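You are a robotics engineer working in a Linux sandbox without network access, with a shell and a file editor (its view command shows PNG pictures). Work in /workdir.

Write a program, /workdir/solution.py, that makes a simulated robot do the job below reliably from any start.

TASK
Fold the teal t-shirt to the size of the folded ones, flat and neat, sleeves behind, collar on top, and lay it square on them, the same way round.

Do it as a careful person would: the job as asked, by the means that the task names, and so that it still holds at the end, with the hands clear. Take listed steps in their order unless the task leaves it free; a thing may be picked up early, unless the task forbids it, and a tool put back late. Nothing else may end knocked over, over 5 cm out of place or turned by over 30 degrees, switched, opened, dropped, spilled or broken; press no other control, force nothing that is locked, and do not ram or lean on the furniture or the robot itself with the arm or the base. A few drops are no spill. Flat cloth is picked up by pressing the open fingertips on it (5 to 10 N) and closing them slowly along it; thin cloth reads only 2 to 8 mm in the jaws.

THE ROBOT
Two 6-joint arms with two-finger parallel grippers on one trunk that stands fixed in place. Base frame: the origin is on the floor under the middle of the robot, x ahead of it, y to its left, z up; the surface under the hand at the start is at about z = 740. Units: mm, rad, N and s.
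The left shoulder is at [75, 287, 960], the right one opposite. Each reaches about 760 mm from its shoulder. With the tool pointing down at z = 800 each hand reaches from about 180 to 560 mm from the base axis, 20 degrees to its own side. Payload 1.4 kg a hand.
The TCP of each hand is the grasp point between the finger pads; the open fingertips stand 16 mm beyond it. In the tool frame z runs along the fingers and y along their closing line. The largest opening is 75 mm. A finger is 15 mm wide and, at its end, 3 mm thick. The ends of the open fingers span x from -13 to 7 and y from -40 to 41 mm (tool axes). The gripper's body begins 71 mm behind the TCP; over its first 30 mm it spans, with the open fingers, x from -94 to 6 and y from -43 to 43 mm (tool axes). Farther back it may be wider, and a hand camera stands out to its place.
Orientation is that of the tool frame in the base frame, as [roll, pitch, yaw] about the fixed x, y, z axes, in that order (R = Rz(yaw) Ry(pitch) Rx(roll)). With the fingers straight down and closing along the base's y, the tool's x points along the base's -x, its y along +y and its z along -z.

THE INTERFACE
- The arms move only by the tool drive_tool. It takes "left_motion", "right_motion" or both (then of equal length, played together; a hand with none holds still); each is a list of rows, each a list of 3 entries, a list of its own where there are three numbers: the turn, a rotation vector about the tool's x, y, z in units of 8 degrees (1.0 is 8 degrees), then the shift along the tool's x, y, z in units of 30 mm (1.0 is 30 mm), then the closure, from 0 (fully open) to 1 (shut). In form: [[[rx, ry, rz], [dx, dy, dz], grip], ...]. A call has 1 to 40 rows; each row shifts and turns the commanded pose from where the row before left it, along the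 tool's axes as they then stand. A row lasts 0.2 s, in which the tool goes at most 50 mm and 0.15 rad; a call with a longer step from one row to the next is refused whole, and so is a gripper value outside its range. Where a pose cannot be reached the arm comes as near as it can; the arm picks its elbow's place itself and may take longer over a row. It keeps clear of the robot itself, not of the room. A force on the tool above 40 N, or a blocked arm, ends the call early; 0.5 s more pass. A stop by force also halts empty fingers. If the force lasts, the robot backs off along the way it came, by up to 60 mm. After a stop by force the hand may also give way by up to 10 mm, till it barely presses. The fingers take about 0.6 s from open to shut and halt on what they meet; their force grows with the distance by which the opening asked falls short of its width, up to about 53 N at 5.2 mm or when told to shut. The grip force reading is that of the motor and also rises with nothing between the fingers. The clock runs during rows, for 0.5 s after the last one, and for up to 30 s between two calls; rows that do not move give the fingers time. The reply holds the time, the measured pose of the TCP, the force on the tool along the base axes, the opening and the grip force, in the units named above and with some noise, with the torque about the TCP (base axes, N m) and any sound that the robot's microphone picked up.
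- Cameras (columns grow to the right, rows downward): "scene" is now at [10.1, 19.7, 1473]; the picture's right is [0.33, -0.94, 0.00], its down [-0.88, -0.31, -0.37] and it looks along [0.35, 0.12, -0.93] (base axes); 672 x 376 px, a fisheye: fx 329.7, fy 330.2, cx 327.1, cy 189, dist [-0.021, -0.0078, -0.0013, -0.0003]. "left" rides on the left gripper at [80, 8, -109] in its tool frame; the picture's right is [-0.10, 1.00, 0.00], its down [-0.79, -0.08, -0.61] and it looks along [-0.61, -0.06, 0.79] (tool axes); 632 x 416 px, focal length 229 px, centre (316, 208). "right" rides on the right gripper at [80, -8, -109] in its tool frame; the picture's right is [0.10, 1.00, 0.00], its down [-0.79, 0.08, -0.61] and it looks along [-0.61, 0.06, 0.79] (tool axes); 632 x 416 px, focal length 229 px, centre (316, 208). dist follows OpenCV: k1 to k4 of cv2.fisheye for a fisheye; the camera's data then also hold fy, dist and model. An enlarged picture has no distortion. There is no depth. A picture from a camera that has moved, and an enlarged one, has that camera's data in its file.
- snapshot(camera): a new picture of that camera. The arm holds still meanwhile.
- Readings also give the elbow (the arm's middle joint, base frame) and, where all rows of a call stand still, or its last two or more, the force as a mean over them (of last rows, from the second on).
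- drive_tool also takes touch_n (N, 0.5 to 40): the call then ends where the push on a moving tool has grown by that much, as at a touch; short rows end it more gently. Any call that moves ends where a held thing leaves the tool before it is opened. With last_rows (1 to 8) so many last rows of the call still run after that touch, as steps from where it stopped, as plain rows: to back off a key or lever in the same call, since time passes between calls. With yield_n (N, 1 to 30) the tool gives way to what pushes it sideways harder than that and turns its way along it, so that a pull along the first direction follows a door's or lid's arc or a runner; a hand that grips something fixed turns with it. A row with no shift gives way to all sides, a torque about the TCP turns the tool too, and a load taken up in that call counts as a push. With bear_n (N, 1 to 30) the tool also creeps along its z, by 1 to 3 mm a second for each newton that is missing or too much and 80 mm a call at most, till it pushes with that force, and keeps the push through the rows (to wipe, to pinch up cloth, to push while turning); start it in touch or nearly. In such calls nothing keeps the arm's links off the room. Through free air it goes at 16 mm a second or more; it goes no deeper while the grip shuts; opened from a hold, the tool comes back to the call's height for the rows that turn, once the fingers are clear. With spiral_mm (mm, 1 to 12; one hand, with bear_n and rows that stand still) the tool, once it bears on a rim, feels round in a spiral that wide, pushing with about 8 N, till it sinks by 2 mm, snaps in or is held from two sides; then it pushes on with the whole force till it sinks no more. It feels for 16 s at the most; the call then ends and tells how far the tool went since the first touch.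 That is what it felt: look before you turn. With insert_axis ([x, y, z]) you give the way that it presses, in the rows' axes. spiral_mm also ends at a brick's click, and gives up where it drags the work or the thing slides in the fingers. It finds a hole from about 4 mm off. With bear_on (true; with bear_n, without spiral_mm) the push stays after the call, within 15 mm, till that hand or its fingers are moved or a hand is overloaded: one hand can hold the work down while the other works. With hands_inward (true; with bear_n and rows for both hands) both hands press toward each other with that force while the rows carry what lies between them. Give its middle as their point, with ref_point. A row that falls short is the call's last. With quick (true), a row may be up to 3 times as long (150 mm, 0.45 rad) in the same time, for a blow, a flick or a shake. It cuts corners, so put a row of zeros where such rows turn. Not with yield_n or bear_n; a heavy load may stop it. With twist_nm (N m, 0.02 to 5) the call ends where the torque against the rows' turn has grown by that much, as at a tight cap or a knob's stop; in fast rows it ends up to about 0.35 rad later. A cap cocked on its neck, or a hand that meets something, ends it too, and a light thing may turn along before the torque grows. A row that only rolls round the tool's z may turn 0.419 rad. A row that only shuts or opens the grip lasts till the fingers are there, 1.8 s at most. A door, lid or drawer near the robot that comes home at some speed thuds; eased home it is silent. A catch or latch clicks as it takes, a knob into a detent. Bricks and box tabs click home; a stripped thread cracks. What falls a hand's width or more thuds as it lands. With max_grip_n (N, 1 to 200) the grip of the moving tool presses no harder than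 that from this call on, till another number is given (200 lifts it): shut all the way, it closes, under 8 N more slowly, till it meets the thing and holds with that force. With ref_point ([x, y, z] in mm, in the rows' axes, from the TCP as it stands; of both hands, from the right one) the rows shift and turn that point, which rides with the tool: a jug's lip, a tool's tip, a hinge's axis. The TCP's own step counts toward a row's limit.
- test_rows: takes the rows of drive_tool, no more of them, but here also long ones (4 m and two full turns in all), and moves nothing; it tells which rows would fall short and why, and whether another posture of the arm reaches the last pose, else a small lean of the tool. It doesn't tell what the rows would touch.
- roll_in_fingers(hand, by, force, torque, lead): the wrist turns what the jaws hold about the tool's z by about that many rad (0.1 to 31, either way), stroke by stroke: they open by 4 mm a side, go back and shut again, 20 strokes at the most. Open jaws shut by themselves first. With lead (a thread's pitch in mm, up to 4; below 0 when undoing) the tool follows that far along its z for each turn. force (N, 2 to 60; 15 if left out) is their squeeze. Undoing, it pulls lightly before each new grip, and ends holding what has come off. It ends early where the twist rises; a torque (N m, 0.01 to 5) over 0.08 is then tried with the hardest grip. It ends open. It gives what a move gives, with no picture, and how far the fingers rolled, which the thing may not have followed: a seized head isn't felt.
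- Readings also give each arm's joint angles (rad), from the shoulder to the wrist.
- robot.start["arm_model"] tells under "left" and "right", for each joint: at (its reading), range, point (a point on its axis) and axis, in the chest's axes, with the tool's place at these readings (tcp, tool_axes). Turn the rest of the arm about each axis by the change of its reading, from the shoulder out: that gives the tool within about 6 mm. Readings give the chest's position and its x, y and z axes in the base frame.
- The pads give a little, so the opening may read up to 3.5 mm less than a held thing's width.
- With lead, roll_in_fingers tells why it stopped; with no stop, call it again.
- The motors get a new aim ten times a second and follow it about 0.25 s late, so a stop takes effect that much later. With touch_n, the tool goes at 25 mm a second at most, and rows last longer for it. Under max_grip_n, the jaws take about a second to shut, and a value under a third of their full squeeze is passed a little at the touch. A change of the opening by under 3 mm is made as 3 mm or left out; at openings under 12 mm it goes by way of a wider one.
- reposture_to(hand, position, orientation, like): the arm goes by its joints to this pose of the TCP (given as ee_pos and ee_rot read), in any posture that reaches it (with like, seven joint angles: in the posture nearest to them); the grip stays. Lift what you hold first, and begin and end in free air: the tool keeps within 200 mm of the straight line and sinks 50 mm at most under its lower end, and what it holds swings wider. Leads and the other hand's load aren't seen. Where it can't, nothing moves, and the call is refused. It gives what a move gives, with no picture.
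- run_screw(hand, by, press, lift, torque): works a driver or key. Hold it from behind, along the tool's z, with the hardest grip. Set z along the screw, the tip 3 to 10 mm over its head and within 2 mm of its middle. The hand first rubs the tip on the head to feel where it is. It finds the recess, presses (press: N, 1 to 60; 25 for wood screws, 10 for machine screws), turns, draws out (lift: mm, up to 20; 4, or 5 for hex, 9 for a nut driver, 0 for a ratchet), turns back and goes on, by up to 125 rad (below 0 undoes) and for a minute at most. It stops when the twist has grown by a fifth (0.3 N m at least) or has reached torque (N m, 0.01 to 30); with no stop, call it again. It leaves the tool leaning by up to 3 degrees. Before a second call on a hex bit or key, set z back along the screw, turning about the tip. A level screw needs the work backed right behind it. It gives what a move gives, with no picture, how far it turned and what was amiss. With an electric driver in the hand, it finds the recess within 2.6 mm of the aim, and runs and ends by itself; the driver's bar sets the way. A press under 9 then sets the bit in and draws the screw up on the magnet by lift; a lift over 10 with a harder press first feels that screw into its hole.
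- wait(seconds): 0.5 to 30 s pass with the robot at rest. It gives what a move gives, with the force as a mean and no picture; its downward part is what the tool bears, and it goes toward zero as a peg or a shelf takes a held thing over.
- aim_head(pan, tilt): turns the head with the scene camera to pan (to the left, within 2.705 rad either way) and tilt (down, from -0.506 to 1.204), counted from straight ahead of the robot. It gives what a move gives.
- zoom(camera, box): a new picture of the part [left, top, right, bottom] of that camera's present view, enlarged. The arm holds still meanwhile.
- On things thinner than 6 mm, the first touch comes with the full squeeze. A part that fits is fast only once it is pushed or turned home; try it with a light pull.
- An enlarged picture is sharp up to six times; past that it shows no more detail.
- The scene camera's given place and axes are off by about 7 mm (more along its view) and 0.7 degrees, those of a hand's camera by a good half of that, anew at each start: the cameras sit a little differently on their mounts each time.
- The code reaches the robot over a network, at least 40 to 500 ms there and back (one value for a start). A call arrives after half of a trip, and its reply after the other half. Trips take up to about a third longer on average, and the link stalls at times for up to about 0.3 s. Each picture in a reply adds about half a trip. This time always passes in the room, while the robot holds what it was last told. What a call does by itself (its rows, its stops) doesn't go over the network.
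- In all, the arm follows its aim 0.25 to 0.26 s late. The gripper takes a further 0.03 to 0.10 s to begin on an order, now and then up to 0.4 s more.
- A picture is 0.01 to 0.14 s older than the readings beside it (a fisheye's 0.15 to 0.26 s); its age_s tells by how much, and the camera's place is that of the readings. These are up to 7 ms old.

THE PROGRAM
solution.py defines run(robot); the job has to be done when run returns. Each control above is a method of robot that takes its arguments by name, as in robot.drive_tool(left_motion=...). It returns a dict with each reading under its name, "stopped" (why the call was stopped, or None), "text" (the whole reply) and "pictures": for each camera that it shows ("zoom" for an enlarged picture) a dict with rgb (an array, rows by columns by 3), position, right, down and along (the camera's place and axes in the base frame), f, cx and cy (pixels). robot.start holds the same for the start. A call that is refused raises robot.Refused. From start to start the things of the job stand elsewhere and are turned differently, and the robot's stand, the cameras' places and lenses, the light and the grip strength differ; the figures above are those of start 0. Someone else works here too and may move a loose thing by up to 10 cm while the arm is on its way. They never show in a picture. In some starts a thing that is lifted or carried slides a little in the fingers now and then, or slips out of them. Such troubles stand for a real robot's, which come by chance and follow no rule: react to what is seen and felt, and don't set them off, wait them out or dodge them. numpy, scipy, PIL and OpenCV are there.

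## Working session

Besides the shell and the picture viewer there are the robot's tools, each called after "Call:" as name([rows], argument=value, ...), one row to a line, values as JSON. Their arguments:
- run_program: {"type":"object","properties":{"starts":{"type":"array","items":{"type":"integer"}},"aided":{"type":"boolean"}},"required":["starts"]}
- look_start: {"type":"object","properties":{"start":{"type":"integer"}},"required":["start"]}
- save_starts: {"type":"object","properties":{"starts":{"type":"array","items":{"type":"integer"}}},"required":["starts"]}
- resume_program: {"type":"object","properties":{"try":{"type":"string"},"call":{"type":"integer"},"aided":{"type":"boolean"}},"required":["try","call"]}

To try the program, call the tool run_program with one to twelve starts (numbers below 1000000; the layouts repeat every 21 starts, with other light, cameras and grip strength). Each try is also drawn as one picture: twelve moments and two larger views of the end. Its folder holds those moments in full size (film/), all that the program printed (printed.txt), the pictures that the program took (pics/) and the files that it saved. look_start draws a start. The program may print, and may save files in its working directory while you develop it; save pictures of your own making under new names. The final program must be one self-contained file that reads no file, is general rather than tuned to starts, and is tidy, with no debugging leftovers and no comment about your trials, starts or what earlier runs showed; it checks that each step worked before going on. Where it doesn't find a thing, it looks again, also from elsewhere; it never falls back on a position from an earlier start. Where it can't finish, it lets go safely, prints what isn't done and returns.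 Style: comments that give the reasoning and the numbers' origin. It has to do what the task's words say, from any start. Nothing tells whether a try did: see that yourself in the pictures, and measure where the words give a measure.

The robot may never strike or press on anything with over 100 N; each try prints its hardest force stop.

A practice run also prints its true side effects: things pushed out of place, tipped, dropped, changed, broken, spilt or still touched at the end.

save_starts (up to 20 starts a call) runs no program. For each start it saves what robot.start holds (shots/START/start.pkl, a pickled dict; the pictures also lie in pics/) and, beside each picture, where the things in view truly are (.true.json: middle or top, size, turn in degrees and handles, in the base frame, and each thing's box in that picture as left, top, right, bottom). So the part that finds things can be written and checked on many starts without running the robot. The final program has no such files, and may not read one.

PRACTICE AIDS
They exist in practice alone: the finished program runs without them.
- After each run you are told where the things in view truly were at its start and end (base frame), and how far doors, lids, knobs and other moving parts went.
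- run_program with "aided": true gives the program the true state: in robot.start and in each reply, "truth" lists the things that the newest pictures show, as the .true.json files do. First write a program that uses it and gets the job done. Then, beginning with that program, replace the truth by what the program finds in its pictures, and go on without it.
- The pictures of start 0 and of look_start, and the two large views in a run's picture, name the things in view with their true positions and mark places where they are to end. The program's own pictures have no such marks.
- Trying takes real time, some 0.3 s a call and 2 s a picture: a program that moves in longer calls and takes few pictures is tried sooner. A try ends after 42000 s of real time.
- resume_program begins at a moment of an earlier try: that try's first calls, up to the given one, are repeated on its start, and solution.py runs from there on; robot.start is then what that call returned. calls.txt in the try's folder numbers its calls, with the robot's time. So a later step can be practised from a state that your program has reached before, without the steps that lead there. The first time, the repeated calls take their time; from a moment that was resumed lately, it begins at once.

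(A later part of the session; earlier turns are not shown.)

View /workdir/pics/sheet.png

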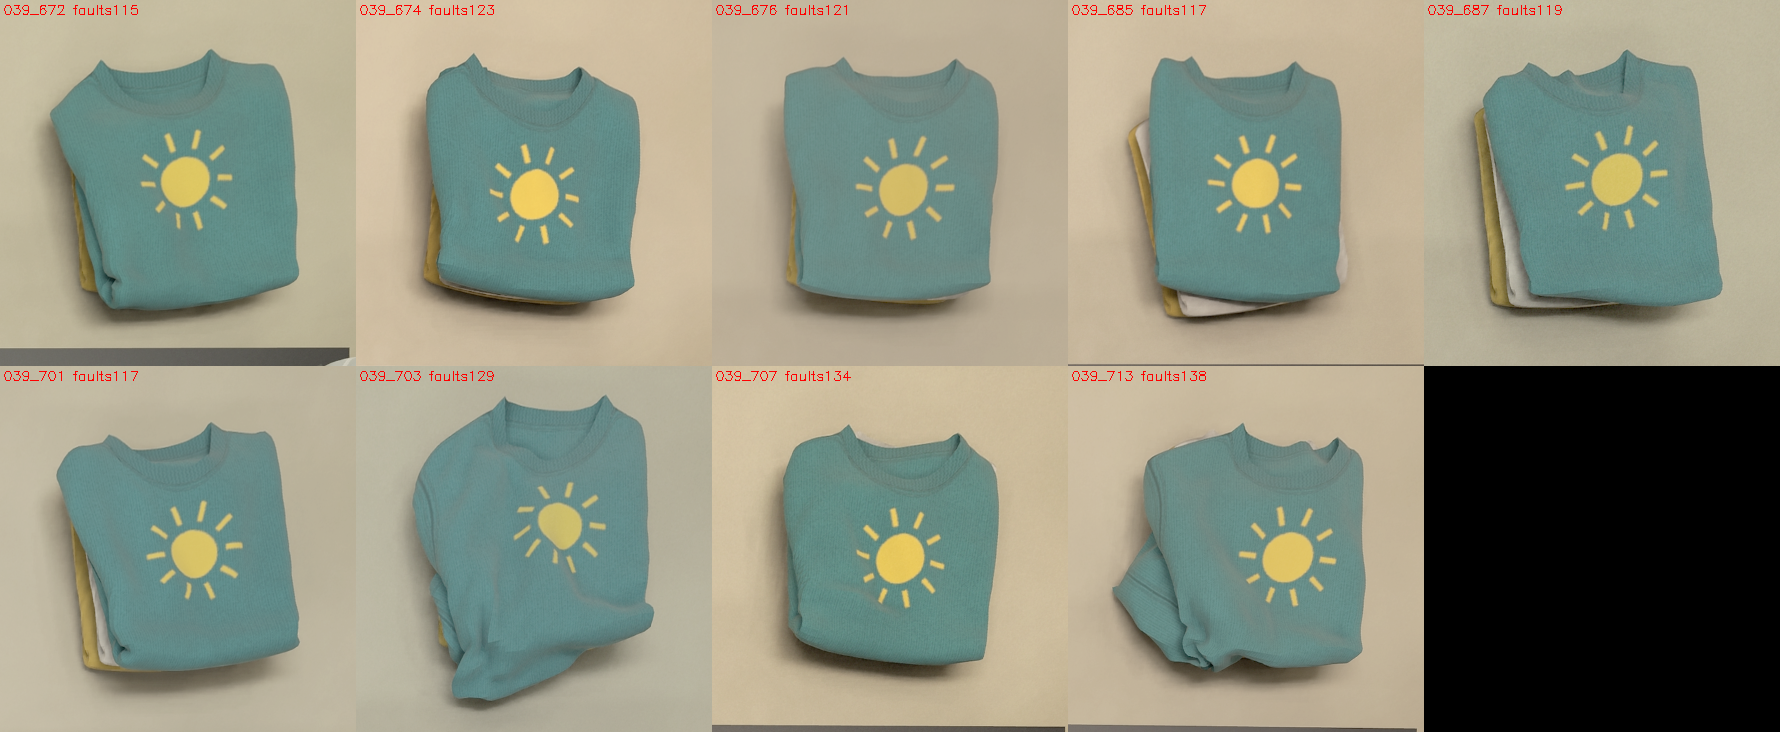

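```bash
cd /workdir; wc -l dev/final.py; sed -n 1,330p dev/final.py
```

```text
1095 dev/final.py
"""Folds the teal t-shirt and lays it on the pile of folded ones.

The shirt lies flat on its front, hem toward the robot. The folded ones lie front up with the
collar away from the robot. So the shirt has to be turned over, but not round:

1. Its right side is folded in, with the sleeve.
2. That crease is carried over to the left. This rolls the shirt onto its other side and sleeve
   and leaves a strip, front up.
3. The strip is lifted by its waist, so that it hangs in two halves, and is laid on the pile from
   the far edge toward the robot: the hem's half below, the collar's half on top. It is pulled into
   line with the pile before the hands let go.

Step 3 takes both hands, and the left one doesn't reach far to the right. Where needed, the pile is
slid within its reach first, and is pushed back to its place at the end.

Units are mm, N and degrees. Places are those of a map drawn from the head camera. Each hand is
tied to that map by its own camera, so the head camera's error drops out.
"""
import cv2
import numpy as np
from scipy import ndimage
from scipy.optimize import least_squares, minimize
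from scipy.spatial.transform import Rotation

HANDS = ('left', 'right')
SIDE = {'left': 1, 'right': -1}
UP = np.array([0., 0., 1.])

TABLE = 740.
CLOTH = TABLE + 4       # top of the flat shirt: two plies
PILE_TOP = TABLE + 42   # two folded shirts of 21 mm each
PACKET = PILE_TOP + 13  # height of the outline of the shirt once it lies folded on them


class Trouble(Exception):
    """The job can't go on."""


class Again(Trouble):
    """A step went wrong, but left the shirt so that the step can be begun anew."""


# ---------------------------------------------------------------------------------- geometry

DOWN = np.diag([-1., 1., -1.])  # the tool's axes with the fingers down, closing along y


def attitude(yaw, pitch=0., roll=0.):
    """Tool axes. From DOWN, pitch swings the fingers ahead and roll to the left; yaw turns all."""
    return Rotation.from_euler('ZXY', [yaw, roll, -pitch], degrees=True).as_matrix() @ DOWN


def angles(axes):
    """The inverse of attitude."""
    yaw, roll, pitch = Rotation.from_matrix(axes @ DOWN).as_euler('ZXY', degrees=True)
    return np.array([yaw, -pitch, roll])


def rotvec(matrix):
    return Rotation.from_matrix(matrix).as_rotvec()


def rotmat(vector):
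    return Rotation.from_rotvec(vector).as_matrix()


def fractions(n):
    """n even steps from just after 0 to 1."""
    return np.linspace(0, 1, int(n) + 1)[1:]


class Frame:
    """A place and a direction on the table: u runs toward a shirt's collar, v to the left."""

    def __init__(self, origin, angle):
        self.origin, self.angle = np.array([origin[0], origin[1], 0.]), angle
        c, s = np.cos(np.radians(angle)), np.sin(np.radians(angle))
        self.u, self.v = np.array([c, s, 0.]), np.array([-s, c, 0.])

    def at(self, u, v, z=0.):
        return self.origin + u * self.u + v * self.v + z * UP

    def local(self, points):
        d = np.asarray(points)[..., :2] - self.origin[:2]
        return np.stack([d @ self.u[:2], d @ self.v[:2]], -1)


def box_frame(points):
    """The middle of the smallest rectangle round the points, with u the axis nearest to ahead."""
    centre, _, angle = cv2.minAreaRect(points.astype(np.float32))
    return Frame(centre, (angle + 45) % 90 - 45)


# ---------------------------------------------------------------------------------- the arms

TIP = 16.  # the fingertips stand this far beyond the TCP; all poses below are theirs

# From the robot's arm model: each arm's upright first axis, and the lengths of its two long links.
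BASE = {'left': np.array([60., 300., 960.]), 'right': np.array([60., -300., 960.])}
UPPER_ARM, FOREARM = 264., 252.2
# Corners of the gripper's body and camera, and the middle of the fingers (tool axes, from the TCP).
BODY = np.array([(x, y, z) for x in (6, -94) for y in (-43, 43) for z in (-71, -101, -130)]
                + [(x, y, z) for x in (65, 95) for y in (-22, 22) for z in (-95, -125)]
                + [(-3, y, -35) for y in (-14, 14)], float)
# Upper front edge of the plate that the arms stand on. It hides the nearest part of the table.
PLATE_X, PLATE_Z = 167., 852.
CRUISE = 850.  # open fingertips pass over the pile with the shirt on it at this height
# Where the arms leave the head camera a clear view of the shirt and the pile.
PARK = {'left': (np.array([290., 440., 880.]), (0, 0, 0)),
        'right': (np.array([270., -620., 880.]), (-30, 0, 0))}


def margins(hand, tip, axes):
    """How far a pose is from each limit (rad, or 200 mm as one); all are positive if it will do.

    The arm is solved in its own upright plane, with the offsets of the robot's arm model.
    """
    x, z = axes[:, 0], axes[:, 2]
    tcp = tip - TIP * z
    wrist = tcp - 166.3 * z - 44 * x - BASE[hand]
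    out = np.array([wrist[0], wrist[1], 0.]) / np.hypot(wrist[0], wrist[1])
    dip = np.arctan2(z @ out, z[2]) % (2 * np.pi)
    r, h = wrist @ out - 74 * np.sin(dip) - 20, wrist[2] - 74 * np.cos(dip)
    span = np.hypot(r, h)
    cosine = (span ** 2 - UPPER_ARM ** 2 - FOREARM ** 2) / (2 * UPPER_ARM * FOREARM)
    elbow = np.arccos(np.clip(cosine, -1, .995))
    shoulder = np.arctan2(r, h) - np.arctan2(FOREARM * np.sin(elbow),
                                             UPPER_ARM + FOREARM * np.cos(elbow))
    bend = dip - shoulder - elbow - np.arctan2(60, 245)
    unrolled = np.cos(dip) * out - np.sin(dip) * UP
    roll = np.arctan2(np.cross(unrolled, x) @ z, unrolled @ x)
    body = tcp + BODY @ axes.T
    dx, dz = body[:, 0] - PLATE_X, body[:, 2] - PLATE_Z
    plate = np.where((dx > 0) & (dz > 0), np.hypot(dx, dz), np.maximum(dx, dz))
    # The soft joints trail their aim: stay 0.1 rad inside their ranges, 16 mm short of a stretched
    # arm, 24 mm off the plate and 10 mm over the table.
    joints = [(UPPER_ARM + FOREARM - span - 16) / 200, 1.466 - abs(bend), 1.98 - abs(roll)]
    return np.concatenate([joints, (plate - 24) / 200, (body[:-2, 2] - TABLE - 10) / 200])


class Arms:
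    """Moves the fingertips along paths on the map.

    A way is a list of (tip, (yaw, pitch, roll), opening): what is wished for. A path is the same
    with axes that the arm can take in place of the angles. An opening of None keeps the grip.
    """

    def __init__(self, robot):
        self.robot, self.state = robot, robot.start
        self.aim = {h: self.reading(h) for h in HANDS}
        self.opening = {h: self.width(h) for h in HANDS}
        # The shift and the turn that take a hand's reading to its true pose on the map.
        self.bias = {h: (np.zeros(3), np.eye(3)) for h in HANDS}

    def call(self, name, **arguments):
        try:
            reply = getattr(self.robot, name)(**arguments)
        except self.robot.Refused as refusal:
            raise Trouble(f'{name} was refused: {refusal}') from refusal
        if 'left_ee_pos' in reply:
            self.state = reply
        return reply

    def width(self, h):
        return self.state[h + '_gripper_width']

    def holds(self, h):
        """Empty jaws read under 0.5 mm, a pinch of cloth 2 to 8."""
        return self.opening[h] == 0 and self.width(h) > 1

    def reading(self, h):
        axes = Rotation.from_euler('xyz', self.state[h + '_ee_rot']).as_matrix()
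        return np.array(self.state[h + '_ee_pos']) + TIP * axes[:, 2], axes

    def on_map(self, h, tip, axes):
        shift, turn = self.bias[h]
        return tip + shift, turn @ axes

    def actual(self, h):
        return self.on_map(h, *self.reading(h))

    def planned(self, h):
        return self.on_map(h, *self.aim[h])

    def forget_tilt(self, h):
        """Drops the parts of the bias that change most from one posture to another."""
        self.bias[h] = (self.bias[h][0] * [1, 1, 0], np.eye(3))

    def touched(self, h, z):
        """The fingertips rest on something whose height is known."""
        shift, turn = self.bias[h]
        self.bias[h] = (shift + UP * (z - self.actual(h)[0][2]), turn)

    def feasible(self, h, tip, wish, weights=(1, 1, 1), guess=None):
        """The angles nearest to the wish with which the hand can be at tip."""
        wish, weights = np.array(wish, float), np.array(weights) / max(weights)
        shift, turn = self.bias[h]

        def room(change):
            return margins(h, tip - shift, turn.T @ attitude(*(wish + np.degrees(change))))

        if room(np.zeros(3)).min() >= 0:
            return wish
        start = np.zeros(3) if guess is None else np.radians(guess - wish)
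        best = minimize(lambda change: weights @ change ** 2, start, method='SLSQP',
                        constraints={'type': 'ineq', 'fun': room}, bounds=[(-1.5, 1.5)] * 3,
                        options={'maxiter': 80, 'ftol': 1e-8})
        return wish + np.degrees(best.x)

    def plan(self, ways, weights=(1, 1, 1)):
        """Turns ways into paths; weights tell how much yaw, pitch and roll matter."""
        paths = {}
        for h, way in ways.items():
            paths[h], guess = [], None
            for tip, wish, opening in way:
                guess = self.feasible(h, tip, wish, weights, guess)
                paths[h].append((tip, attitude(*guess), opening))
        return paths

    def rows(self, paths, step):
        """drive_tool's rows for the paths, in step with each other, and the aim after each row."""
        last = {h: self.aim[h] for h in paths}
        rows, aims = {h: [] for h in paths}, {h: [] for h in paths}
        for k in range(max(map(len, paths.values()))):
            legs = {}
            for h, path in paths.items():
                tip, axes, opening = path[min(k, len(path) - 1)]
                shift, turn = self.bias[h]
                legs[h] = (tip - shift - last[h][0], rotvec(last[h][1].T @ turn.T @ axes),
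                           self.opening[h] if opening is None else opening)
            # A row may turn 0.15 rad at most.
            parts = 1 + int(max(max(np.linalg.norm(move) / step, np.linalg.norm(spin) / .13)
                                for move, spin, _ in legs.values()))
            for h, (move, spin, opening) in legs.items():
                for _ in range(parts):
                    tip, axes = last[h]
                    last[h] = (tip + move / parts, axes @ rotmat(spin / parts))
                    shift = axes.T @ (move / parts - TIP * (last[h][1] - axes)[:, 2])
                    rows[h].append([(spin / parts / np.radians(8)).tolist(), (shift / 30).tolist(),
                                    float(np.clip(1 - opening / 75, 0, 1))])
                    aims[h].append((*last[h], opening))
        return rows, aims

    def drive(self, paths, step=45., **options):
        """Runs the paths at step mm a row at most; tells whether they were run to their end."""
        rows, aims = self.rows(paths, step)
        for i in range(0, max(map(len, rows.values())), 40):
            motions = {h + '_motion': rows[h][i:i + 40] for h in paths}
            reply = self.call('drive_tool', **motions, **options)
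            short = bool(reply['stopped']) or 'out of reach' in reply['text']
            for h in paths:
                tip, axes, self.opening[h] = aims[h][i:i + 40][-1]
                # After a stop or a push the robot goes on from where the hand has got to.
                self.aim[h] = self.reading(h) if short or 'bear_n' in options else (tip, axes)
            if short:
                return False
        return True

    def must(self, paths, **options):
        if not self.drive(paths, **options):
            raise Again('a move was cut short')

    def stay(self, openings, **options):
        """Works the fingers through a list of openings for each hand, where the hand stands."""
        paths = {h: [(*self.planned(h), w) for w in ws] for h, ws in openings.items()}
        return self.drive(paths, **options)

    def settle(self, paths, tolerance=2.5, tries=2, mask=(1, 1, 1)):
        """Aims beyond the paths' ends by as much as the soft joints have fallen short of them."""
        for _ in range(tries):
            nudges = {}
            for h, path in paths.items():
                (tip, axes), (aim, aim_axes) = self.actual(h), self.planned(h)
                miss, skew = (path[-1][0] - tip) * mask, rotvec(path[-1][1] @ axes.T)
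                if np.linalg.norm(miss) > tolerance or np.linalg.norm(skew) > .02:
                    nudges[h] = [(aim + miss, rotmat(skew) @ aim_axes, None)]
            if not nudges:
                return
            self.drive(nudges)

    def track(self, paths, parts=1):
        """Runs the paths in parts, aiming each higher by the sag that it begins with.

        Most of the sag is the arm's weight and lasts. What the hand lags sideways is mostly
        friction, which turns with the motion, so only half of that is made up for.
        """
        ends = np.linspace(0, len(paths['left']), parts + 1).astype(int)
        old = None
        for first, last in zip(ends, ends[1:]):
            new = {h: np.clip(self.planned(h)[0] - self.actual(h)[0], -45, 45) * [.5, .5, 1]
                   for h in paths}
            old = old or new
            self.must({h: [(tip + old[h] + (new[h] - old[h]) * min(1, k / 3), axes, opening)
                           for k, (tip, axes, opening) in enumerate(path[first:last], 1)]
                       for h, path in paths.items()})
            old = new

    def travel(self, goals):
        """Takes empty hands to (tip, angles, opening): high up, on an arc round each arm's base."""
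        ways = {}
        for h, (tip, wish, opening) in goals.items():
            start, axes = self.planned(h)
            first, ways[h] = angles(axes), []
            ends = np.array([complex(*(p - BASE[h])[:2]) for p in (start, tip)])
            distance = abs(ends[1] - ends[0])
            if distance <= 70:
                continue
            if start[2] < CRUISE - 20:
                ways[h].append((np.array([*start[:2], CRUISE]), first, None))
            for t in fractions(1 + distance // 80):
                radius, bearing, z = (np.interp(t, (0, 1), pair) for pair in (
                    abs(ends), np.angle(ends), np.maximum([start[2], tip[2]], CRUISE)))
                point = Frame(BASE[h], np.degrees(bearing)).at(radius, 0, z)
                ways[h].append((point, first + (np.array(wish) - first) * t, opening))
        arcs, ends = self.plan(ways), self.plan({h: [goal] for h, goal in goals.items()})
        self.must({h: arcs[h] + ends[h] for h in goals})

    def park(self, hands=HANDS):
        self.travel({h: (*PARK[h], None) for h in hands})


# ---------------------------------------------------------------------------------- seeing

MAP_X, MAP_Y = np.arange(100., 900.), np.arange(-750., 650.)  # the table, at 1 mm a pixel


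def project(camera, points):
    d = np.asarray(points, float) - camera['position']
    x, y, z = d @ camera['right'], d @ camera['down'], d @ camera['along']
    if camera.get('model') == 'fisheye':
```

```bash
cd /workdir; sed -n 330,720p dev/final.py
```

```text
    if camera.get('model') == 'fisheye':
        r = np.hypot(x, y) + 1e-9
        t = np.arctan2(r, z)
        t = t * np.polyval([*camera['dist'][::-1], 1], t ** 2)
        x, y = camera['f'] * t * x / r, camera['fy'] * t * y / r
    else:
        x, y = camera['f'] * x / z, camera['f'] * y / z
    return np.stack([camera['cx'] + x, camera['cy'] + y], -1)


def sightlines(camera, pixels):
    x, y = ((pixels - [camera['cx'], camera['cy']]) / camera['f']).T
    rays = camera['along'] + np.outer(x, camera['right']) + np.outer(y, camera['down'])
    return rays / np.linalg.norm(rays, axis=1)[:, None]


def top_view(camera, z):
    """The picture redrawn on the map, as if all in it lay at height z."""
    x, y = np.meshgrid(MAP_X, MAP_Y, indexing='ij')
    pixels = project(camera, np.stack([x, y, np.full_like(x, z)], -1)).astype(np.float32)
    return cv2.remap(camera['rgb'], pixels[..., 0], pixels[..., 1], cv2.INTER_LINEAR)


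def map_points(pixels):
    return pixels[:, ::-1] + [MAP_X[0], MAP_Y[0]]


def morph(mask, operation, size):
    return cv2.morphologyEx(mask.astype(np.uint8), operation, np.ones((size, size), np.uint8))


def rims(mask, least_area):
    """The borders of the patches in a mask, largest first."""
    found = cv2.findContours(mask, cv2.RETR_EXTERNAL, cv2.CHAIN_APPROX_NONE)[0]
    return [rim[:, 0] for rim in sorted(found, key=cv2.contourArea, reverse=True)
            if cv2.contourArea(rim) > least_area]


def teal_mask(rgb):
    """Where the shirt is, and where no dark part of the robot is near that may hide its edge.

    Colours are taken relative to the table's, the brightest red in view, so that the light and
    the camera's cast drop out.
    """
    smooth = cv2.GaussianBlur(rgb, (3, 3), 0).astype(np.float32)
    red, cool = smooth[..., 0], smooth[..., 1:].mean(2)
    table = red > .75 * np.percentile(red[red > 0], 90)
    teal = cool > 1.36 * np.median(cool[table] / red[table]) * red + 3
    dark = ~teal & (red < .42 * np.median(red[table]))
    near_dark = morph(morph(dark, cv2.MORPH_ERODE, 7), cv2.MORPH_DILATE, 21)
    return morph(teal, cv2.MORPH_OPEN, 3), near_dark == 0


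def yellow_spots(rgb):
    """Middles of patches that may be the sun printed on the shirt's front, largest first."""
    yellow = morph(rgb[..., 2] < .52 * rgb[..., 0], cv2.MORPH_OPEN, 5)
    _, _, stats, centres = cv2.connectedComponentsWithStats(yellow)
    area = stats[:, cv2.CC_STAT_AREA]
    return np.array([centres[k] for k in np.argsort(-area) if 220 < area[k] < 6000]).reshape(-1, 2)


class Outline:
    """The teal shirt on the map. Its edge lies at height z, give or take half its thickness."""

    def __init__(self, camera, z, thickness):
        self.heights = (z - thickness / 2, z + thickness / 2)
        self.view = top_view(camera, z)
        mask, clear = teal_mask(self.view)
        found = rims(morph(mask, cv2.MORPH_CLOSE, 5), 8000)  # a fifth of a folded shirt
        if not found:
            raise Again("the teal shirt isn't in view")
        rim = found[0]
        self.points, self.clear = map_points(rim), clear[rim[:, 1], rim[:, 0]]
        mask = cv2.fillPoly(np.zeros_like(mask), [rim], 1)
        outside, inside = (cv2.distanceTransform(m, cv2.DIST_L2, 5) for m in (1 - mask, mask))
        self.field = ndimage.gaussian_filter(outside - inside, 1.5)
        spots = map_points(yellow_spots(top_view(camera, self.heights[1])))
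        self.sun = spots[self.distance(spots) < -40][:1]  # empty while the back is up

    def distance(self, points):
        """From the edge; negative inside."""
        where = [points[:, 0] - MAP_X[0], points[:, 1] - MAP_Y[0]]
        return ndimage.map_coordinates(self.field, where, order=1, mode='nearest')

    def across(self, frame, u):
        """v of the right and of the left edge at u."""
        uv = frame.local(self.points)
        row = uv[abs(uv[:, 0] - u) < 8, 1]
        if not len(row):
            raise Again("the shirt doesn't lie as this step needs it")
        return np.array([row.min(), row.max()])


def find_pile(camera):
    """The frame and the (length, width) of the white shirt on top of the pile, or None."""
    view = cv2.GaussianBlur(top_view(camera, PILE_TOP - 9), (5, 5), 0).astype(np.float32) + 1
    red, blueness = view[..., 0], view[..., 2] / view[..., 0]
    table = red > .75 * np.percentile(red[red > 5], 90)
    white = (blueness > 1.11 * np.median(blueness[table])) & (red > .55 * np.median(red[table]))
    best, best_fill = None, .8  # the robot's white arms don't fill a rectangle of that size
    for rim in rims(morph(morph(white, cv2.MORPH_CLOSE, 5), cv2.MORPH_OPEN, 15), 15000):
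        frame = box_frame(map_points(rim))
        size = np.ptp(frame.local(map_points(rim)), axis=0)
        fill = cv2.contourArea(rim) / size.prod()
        if 150 < size.min() and size.max() < 290 and fill > best_fill:
            # The white patch lacks the rounded, shaded rim (6 mm) and is 1.5 degrees askew.
            best, best_fill = (Frame(frame.origin, frame.angle - 1.5), size + 12), fill
    return best


def register(camera, tip, outline, bias):
    """A hand's bias: what lays the shirt's edge, as its camera sees it, onto the outline.

    Gives None if the two don't match.
    """
    mask, clear = teal_mask(camera['rgb'])
    edge = np.vstack([np.zeros((0, 2), int), *rims(mask, 200)])
    in_picture = (edge > 2).all(1) & (edge < np.array(mask.shape[::-1]) - 3).all(1)
    rays = sightlines(camera, edge[in_picture & clear[edge[:, 1], edge[:, 0]]][::3])

    def cast(x, rays, z):
        turn = rotmat(x[3:])
        eye, rays = tip + turn @ (camera['position'] - tip) + x[:3], rays @ turn.T
        reach = (z - eye[2]) / np.minimum(rays[:, 2], -.05)
        return eye + rays * reach[:, None], reach, -rays[:, 2]

    x = np.concatenate([bias[0], rotvec(bias[1])])
    ground, reach, steep = cast(x, rays, outline.heights[0])
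    use = (ground[:, 0] > PLATE_X + 38) & (steep > .15)  # the map ends behind the plate
    if use.sum() < 30:
        return None
    # A pixel covers more of the table the farther off it is and the flatter it is seen.
    blur = (reach / camera['f'] + np.ptp(outline.heights) / 8) / np.maximum(steep, .1)
    rays, sigma = rays[use], .7 + blur[use]

    def gaps(x):
        return np.minimum(*(outline.distance(cast(x, rays, z)[0]) for z in outline.heights)) / sigma

    # A strip's long, straight edges say little about u. The sun does.
    suns = sightlines(camera, yellow_spots(camera['rgb']))
    if len(outline.sun):
        off = cast(x, suns, outline.heights[1])[0][:, :2] - outline.sun
        suns = suns[np.linalg.norm(off, axis=1) < 60]
    suns = suns[:len(outline.sun)]

    def residuals(x, weights):
        sun = (cast(x, suns, outline.heights[1])[0][:, :2] - outline.sun[:len(suns)]) / [1.5, 7]
        return np.concatenate([gaps(x) * weights, sun.ravel(), (x - [0, 0, 3, 0, 0, 0]) / spread])

    spread = np.array([15, 15, 5, .05, .05, .05])  # how far the readings are off, mm and rad
    share = np.sqrt(40 / max(len(rays), 120))      # neighbouring pixels err alike
    for scale in (30, 10, 3, 1.5, 1):              # stray points count less and less
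        x = least_squares(residuals, x, args=(share / np.hypot(1, gaps(x) / scale),),
                          x_scale=spread, jac='3-point', max_nfev=15).x
    if np.median(abs(gaps(x))) > 1.2 or np.hypot(*x[:2]) > 50:
        return None
    return x[:3], rotmat(x[3:])


def flat_frame(outline, side, half_width):
    """The frame at the middle of the hem, found from the side seam on the left (1) or right (-1)."""
    p = outline.points
    corner = p[np.argmax(p @ [-1, side])]
    d = p - corner
    seam = p[(15 < d[:, 0]) & (d[:, 0] < 200) & (abs(d[:, 1]) < 70)]  # up to below the sleeve
    if len(seam) < 100:
        raise Again("the shirt's side seam isn't found")
    dx, dy, x, y = cv2.fitLine(seam.astype(np.float32), cv2.DIST_HUBER, 0, .01, .01).ravel()
    frame = Frame((x, y), np.degrees(np.arctan(dy / dx)))
    return Frame(frame.at(frame.local(corner)[0], -side * half_width), frame.angle)


def strip_frame(outline):
    """The frame at the middle of the strip's collar end, along its middle line."""
    frame = box_frame(outline.points)
    for _ in range(2):
        u = frame.local(outline.points)[:, 0]
        us = np.linspace(u.min() + 30, u.max() - 60, 12)
        slope, v = np.polyfit(us, [outline.across(frame, u).mean() for u in us], 1)
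        frame = Frame(frame.at(0, v), frame.angle + np.degrees(slope))
    return Frame(frame.at(frame.local(outline.points)[:, 0].max(), 0), frame.angle)


def packet_frame(outline, pile, length, width):
    """The frame at the middle of the folded shirt, while the hands hide its near end and left edge.

    A box with round corners is fitted to what shows of the collar end. The shoulders lie 13 mm
    short of the collar's points.
    """
    uv = pile.local(outline.points[outline.clear])
    top = uv[:, 0].max()
    uv = uv[uv[:, 0] > top - .55 * length][::2]  # nearer, the cloth rises to the hands
    shoulders, radius = length / 2 - 13, 20

    def gaps(x):
        u, v = Frame(x[:2], x[2]).local(uv).T
        out = np.array([u - shoulders, abs(v) - x[3]]) + radius
        gap = np.hypot(*np.maximum(out, 0)) + np.minimum(out.max(0), 0) - radius
        return np.append(gap, np.full(12, (x[3] - width / 2) / 2))

    x = [top - length / 2, uv[:, 1].min() + width / 2, 0, width / 2]
    least = [-np.inf] * 3 + [width / 2 - 4]  # an arm over the edge must not pass for the edge
    for scale in (12, 5):
        x = least_squares(gaps, x, loss='cauchy', f_scale=scale, bounds=(least, np.inf)).x
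    return Frame(pile.at(*x[:2]), pile.angle + x[2])


# ---------------------------------------------------------------------------------- the job

HEAD_POSES = ((0., 1.1), (-.3, 1.1), (.3, 1.))  # pan and tilt; the first shows the whole table
FLARE = 14.  # the strip comes to lie this much wider at the shoulders once it has hung
# At the waist the jaws close along the strip. Their pitch keeps the two grippers apart; the left
# one needs more, since both cameras stand out to the left.
WAIST_PITCH = {'left': 34, 'right': -15}
SPREAD = 8.  # each hand aims this much farther out than it came down, to keep the fold taut
LOOSE_ROLL = (1, 1, .1)  # a hanging shirt doesn't mind how far the hands point ahead
LEVEL = (1, 1, 10)       # both fingertips have to touch


class Job:
    def __init__(self, robot):
        self.arms = Arms(robot)
        self.scene = self.shirt = None          # the head camera's picture; the shirt's outline
        self.pile = self.pile_size = None
        self.home = None                        # the frame at the pile's far edge, before it is moved
        self.hem_x = None                       # the nearest that the hem may lie to the robot
        self.half_width = self.strip_width = None
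        self.on_pile = False
        self.wary = True                        # whether to begin anew if the shirt seems moved

    # ------------------------------------------------------------------------------ looking

    def look(self, z, thickness, xs=(190, 780), ys=(-360, 440)):
        """Finds the shirt's outline in an enlarged picture of that part of the table."""
        corners = project(self.scene, [(x, y, z) for x in xs for y in ys])
        last = np.array(self.scene['rgb'].shape[1::-1]) - 1
        box = [int(k) for k in (*np.maximum(corners.min(0), 0), *np.minimum(corners.max(0), last))]
        camera = self.arms.call('zoom', camera='scene', box=box)['pictures']['zoom']
        self.shirt = Outline(camera, z, thickness)
        return self.shirt

    def look_on_pile(self):
        x, y, _ = self.pile.origin
        return self.look(PACKET, 2, (x - 190, x + 190), (y - 190, y + 190))

    def see_pile(self):
        """Finds the pile; if it isn't seen, with the head turned elsewhere."""
        for pose in (None, *HEAD_POSES[1:], HEAD_POSES[0]):
            if pose:
                self.arms.call('aim_head', pan=pose[0], tilt=pose[1])
            self.scene = self.arms.call('snapshot', camera='scene')['pictures']['scene']
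            found = find_pile(self.scene)
            if found:
                self.pile, self.pile_size = found
                return
        raise Trouble("the pile of folded shirts isn't found")

    def survey(self):
        """Finds the pile and the shirt, and how near the shirt may lie."""
        self.arms.park()
        for pan, tilt in HEAD_POSES:
            self.arms.call('aim_head', pan=pan, tilt=tilt)
            self.see_pile()
            try:
                shirt = self.look(CLOTH - 1, 2)
                break
            except Again:
                continue
        else:
            raise Trouble("the teal shirt isn't found")
        frame = flat_frame(shirt, 1, 0)
        self.half_width = np.mean([np.ptp(shirt.across(frame, u)) for u in (50, 100, 150)]) / 2 - 1
        length = np.ptp(frame.local(shirt.points)[:, 0])
        below_sleeves = np.ptp(shirt.across(frame, .4 * length)) < 2.2 * self.half_width
        at_sleeves = np.ptp(shirt.across(frame, .75 * length)) > 2.5 * self.half_width
        if len(shirt.sun) or not (below_sleeves and at_sleeves):
            raise Trouble("the shirt doesn't lie flat on its front with the hem toward the robot")
        # The dark plate's edge tells how far the map is off in x. From 41 mm beyond it the hem is
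        # in view and within a hand's reach; lying farther off, the shoulders would be out of reach.
        near = abs(MAP_X - PLATE_X) < 16
        view = top_view(self.scene, PLATE_Z)[near][:, abs(MAP_Y) < 200].max(2)
        edge = MAP_X[near][np.argmax(np.diff(np.median(view, axis=1)))] + .5
        self.hem_x = PLATE_X + 41 + 1.1 * (edge - PLATE_X)

    def sight(self, h):
        """Ties a hand that hovers over the shirt to the map."""
        arms = self.arms
        camera = arms.call('snapshot', camera=h)['pictures'][h]
        bias = register(camera, arms.reading(h)[0], self.shirt, arms.bias[h])
        if bias:
            arms.bias[h] = bias
        elif self.wary:
            raise Again("the shirt isn't where it was seen")

    # ------------------------------------------------------------------------------ handling

    def slide(self, h, point, z, yaw, shift, turn, force):
        """Presses the open fingertips on a thing and slides it; it follows about 10 mm late."""
        arms = self.arms
        shift = shift * (1 + 10 / max(np.linalg.norm(shift), 10))
        arms.travel({h: (np.array([*point[:2], z + 40]), (yaw, 0, 0), 75)})
        arms.must(arms.plan({h: [(np.array([*point[:2], z + 12]), (yaw, 0, 0), 75)]}, LEVEL), step=20)
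        arms.stay({h: [75] * 6}, bear_n=force)
        start = arms.planned(h)[0]
        way = [(start + shift * t, (yaw + turn * t, 0, 0), 75)
               for t in fractions(1 + max(np.linalg.norm(shift) / 9, abs(turn) / 2))]
        arms.drive(arms.plan({h: way}, LEVEL), bear_n=force)
        tip, axes = arms.planned(h)
        arms.drive({h: [(tip + 45 * UP, axes, 75)]}, step=20)
        arms.park([h])

    def pinch(self, spots, z, opening, force, good, least):
        """Pinches up the cloth. spots: hand -> (point, angles, direction farther onto the cloth).

        A pinch that reads under good is tried again, 5 mm farther in and a little harder; at the
        last try least will do. Gives where the fingers came down.
        """
        arms = self.arms
        todo, landed = list(spots), {}
        for h in todo:
            arms.forget_tilt(h)
        for attempt, enough in enumerate((good, (good + least) / 2, least)):
            tips = {h: np.array([*spots[h][0][:2], z]) + 5 * attempt * spots[h][2] for h in todo}
            over = {h: tips[h] + 55 * UP for h in todo}
            arms.travel({h: (over[h], arms.feasible(h, over[h], spots[h][1], (5, 1, 3)), opening)
                         for h in todo})
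            low = {}
            for h in todo:
                self.sight(h)
                # The last 14 mm are crept along the fingers, which may lean.
                axes = attitude(*arms.feasible(h, tips[h] + 14 * UP, spots[h][1], (5, 1, 30)))
                low[h] = [(tips[h] + 14 * UP - 8 * axes[:, 2] * [1, 1, 0], axes, opening)]
            arms.must(low, step=20)
            arms.settle(low, mask=(1, 1, 0))
            arms.stay({h: [opening] * 6 for h in todo}, bear_n=force + attempt)
            landed.update({h: arms.actual(h)[0] for h in todo})
            # At 3.3 mm a row the cloth buckles up between the fingertips and doesn't slip.
            steps = {h: [*np.arange(opening - 3.3, 0, -3.3), 0, 0, 0] for h in todo}
            for _ in range(4):
                if arms.stay(steps, bear_n=force + attempt):
                    break
                # A stop takes the push off the cloth: build it up again before the jaws go on.
                steps = {h: [arms.width(h) * (arms.width(h) > 9)] * 5
                         + [*np.arange(arms.width(h) - 4, 9, -4), 0, 0] for h in todo}
            for h in todo:
                arms.touched(h, z)
            todo = [h for h in todo if not enough <= arms.width(h) < 14]
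            if not todo:
                return landed
            arms.must({h: [(arms.planned(h)[0] + UP * rise, arms.planned(h)[1], w)
                           for rise, w in ((8, 0), (16, opening), (30, opening))] for h in todo})
        raise Again('the fingers get no hold of the cloth')

    def check_hold(self):
        if not all(map(self.arms.holds, HANDS)):
            raise Again('the cloth has slipped out of the fingers')

    def let_go(self, trail=np.zeros(3)):
        """Lowers what is held, drawing it out along trail so that it lies flat, and clears off."""
        arms = self.arms
        floor = PILE_TOP + 35 if self.on_pile else CLOTH + 15
        ways = {}
        for h in filter(arms.holds, HANDS):
            tip, axes = arms.actual(h)
            drop = max(tip[2] - floor, 0)
            ways[h] = [(tip + (trail - UP) * drop * t, angles(axes), 0) for t in fractions(6)]
        if ways:
            arms.drive(arms.plan(ways), step=20)
        arms.stay({h: [30, 30] for h in HANDS})
        for h in HANDS:  # one by one, so that a hand that can't move doesn't hold up the other
            tip, axes = arms.planned(h)
            way = [(tip + t * np.array([0, 25 * SIDE[h], 50]), angles(axes), 30) for t in fractions(3)]
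            arms.drive(arms.plan({h: way}))
        arms.park()

    # ------------------------------------------------------------------------------ the long folds

    def place_shirt(self):
        """Draws the flat shirt to where both hands reach its right edge."""
        for _ in range(3):
            shirt = self.look(CLOTH - 1, 2)
            frame = flat_frame(shirt, 1, self.half_width)
            x, y, _ = frame.origin
            # The table's near edge may show between the hem and the plate: the colour changes there.
            rows = MAP_X < shirt.points[:, 0].min() - 8
            colour = np.median(shirt.view[rows][:, abs(MAP_Y - y) < 150].astype(float), axis=1) + 1
            other = np.flatnonzero(abs(colour / colour[-1] - 1).max(1) > .15)
            self.hem_x = max(self.hem_x, MAP_X[other.max(initial=0)] + 12)
            if x < self.hem_x + 25 and y > -25:
                return
            shift = np.array([min(self.hem_x - x, 0), max(15 - y, 0), 0])
```

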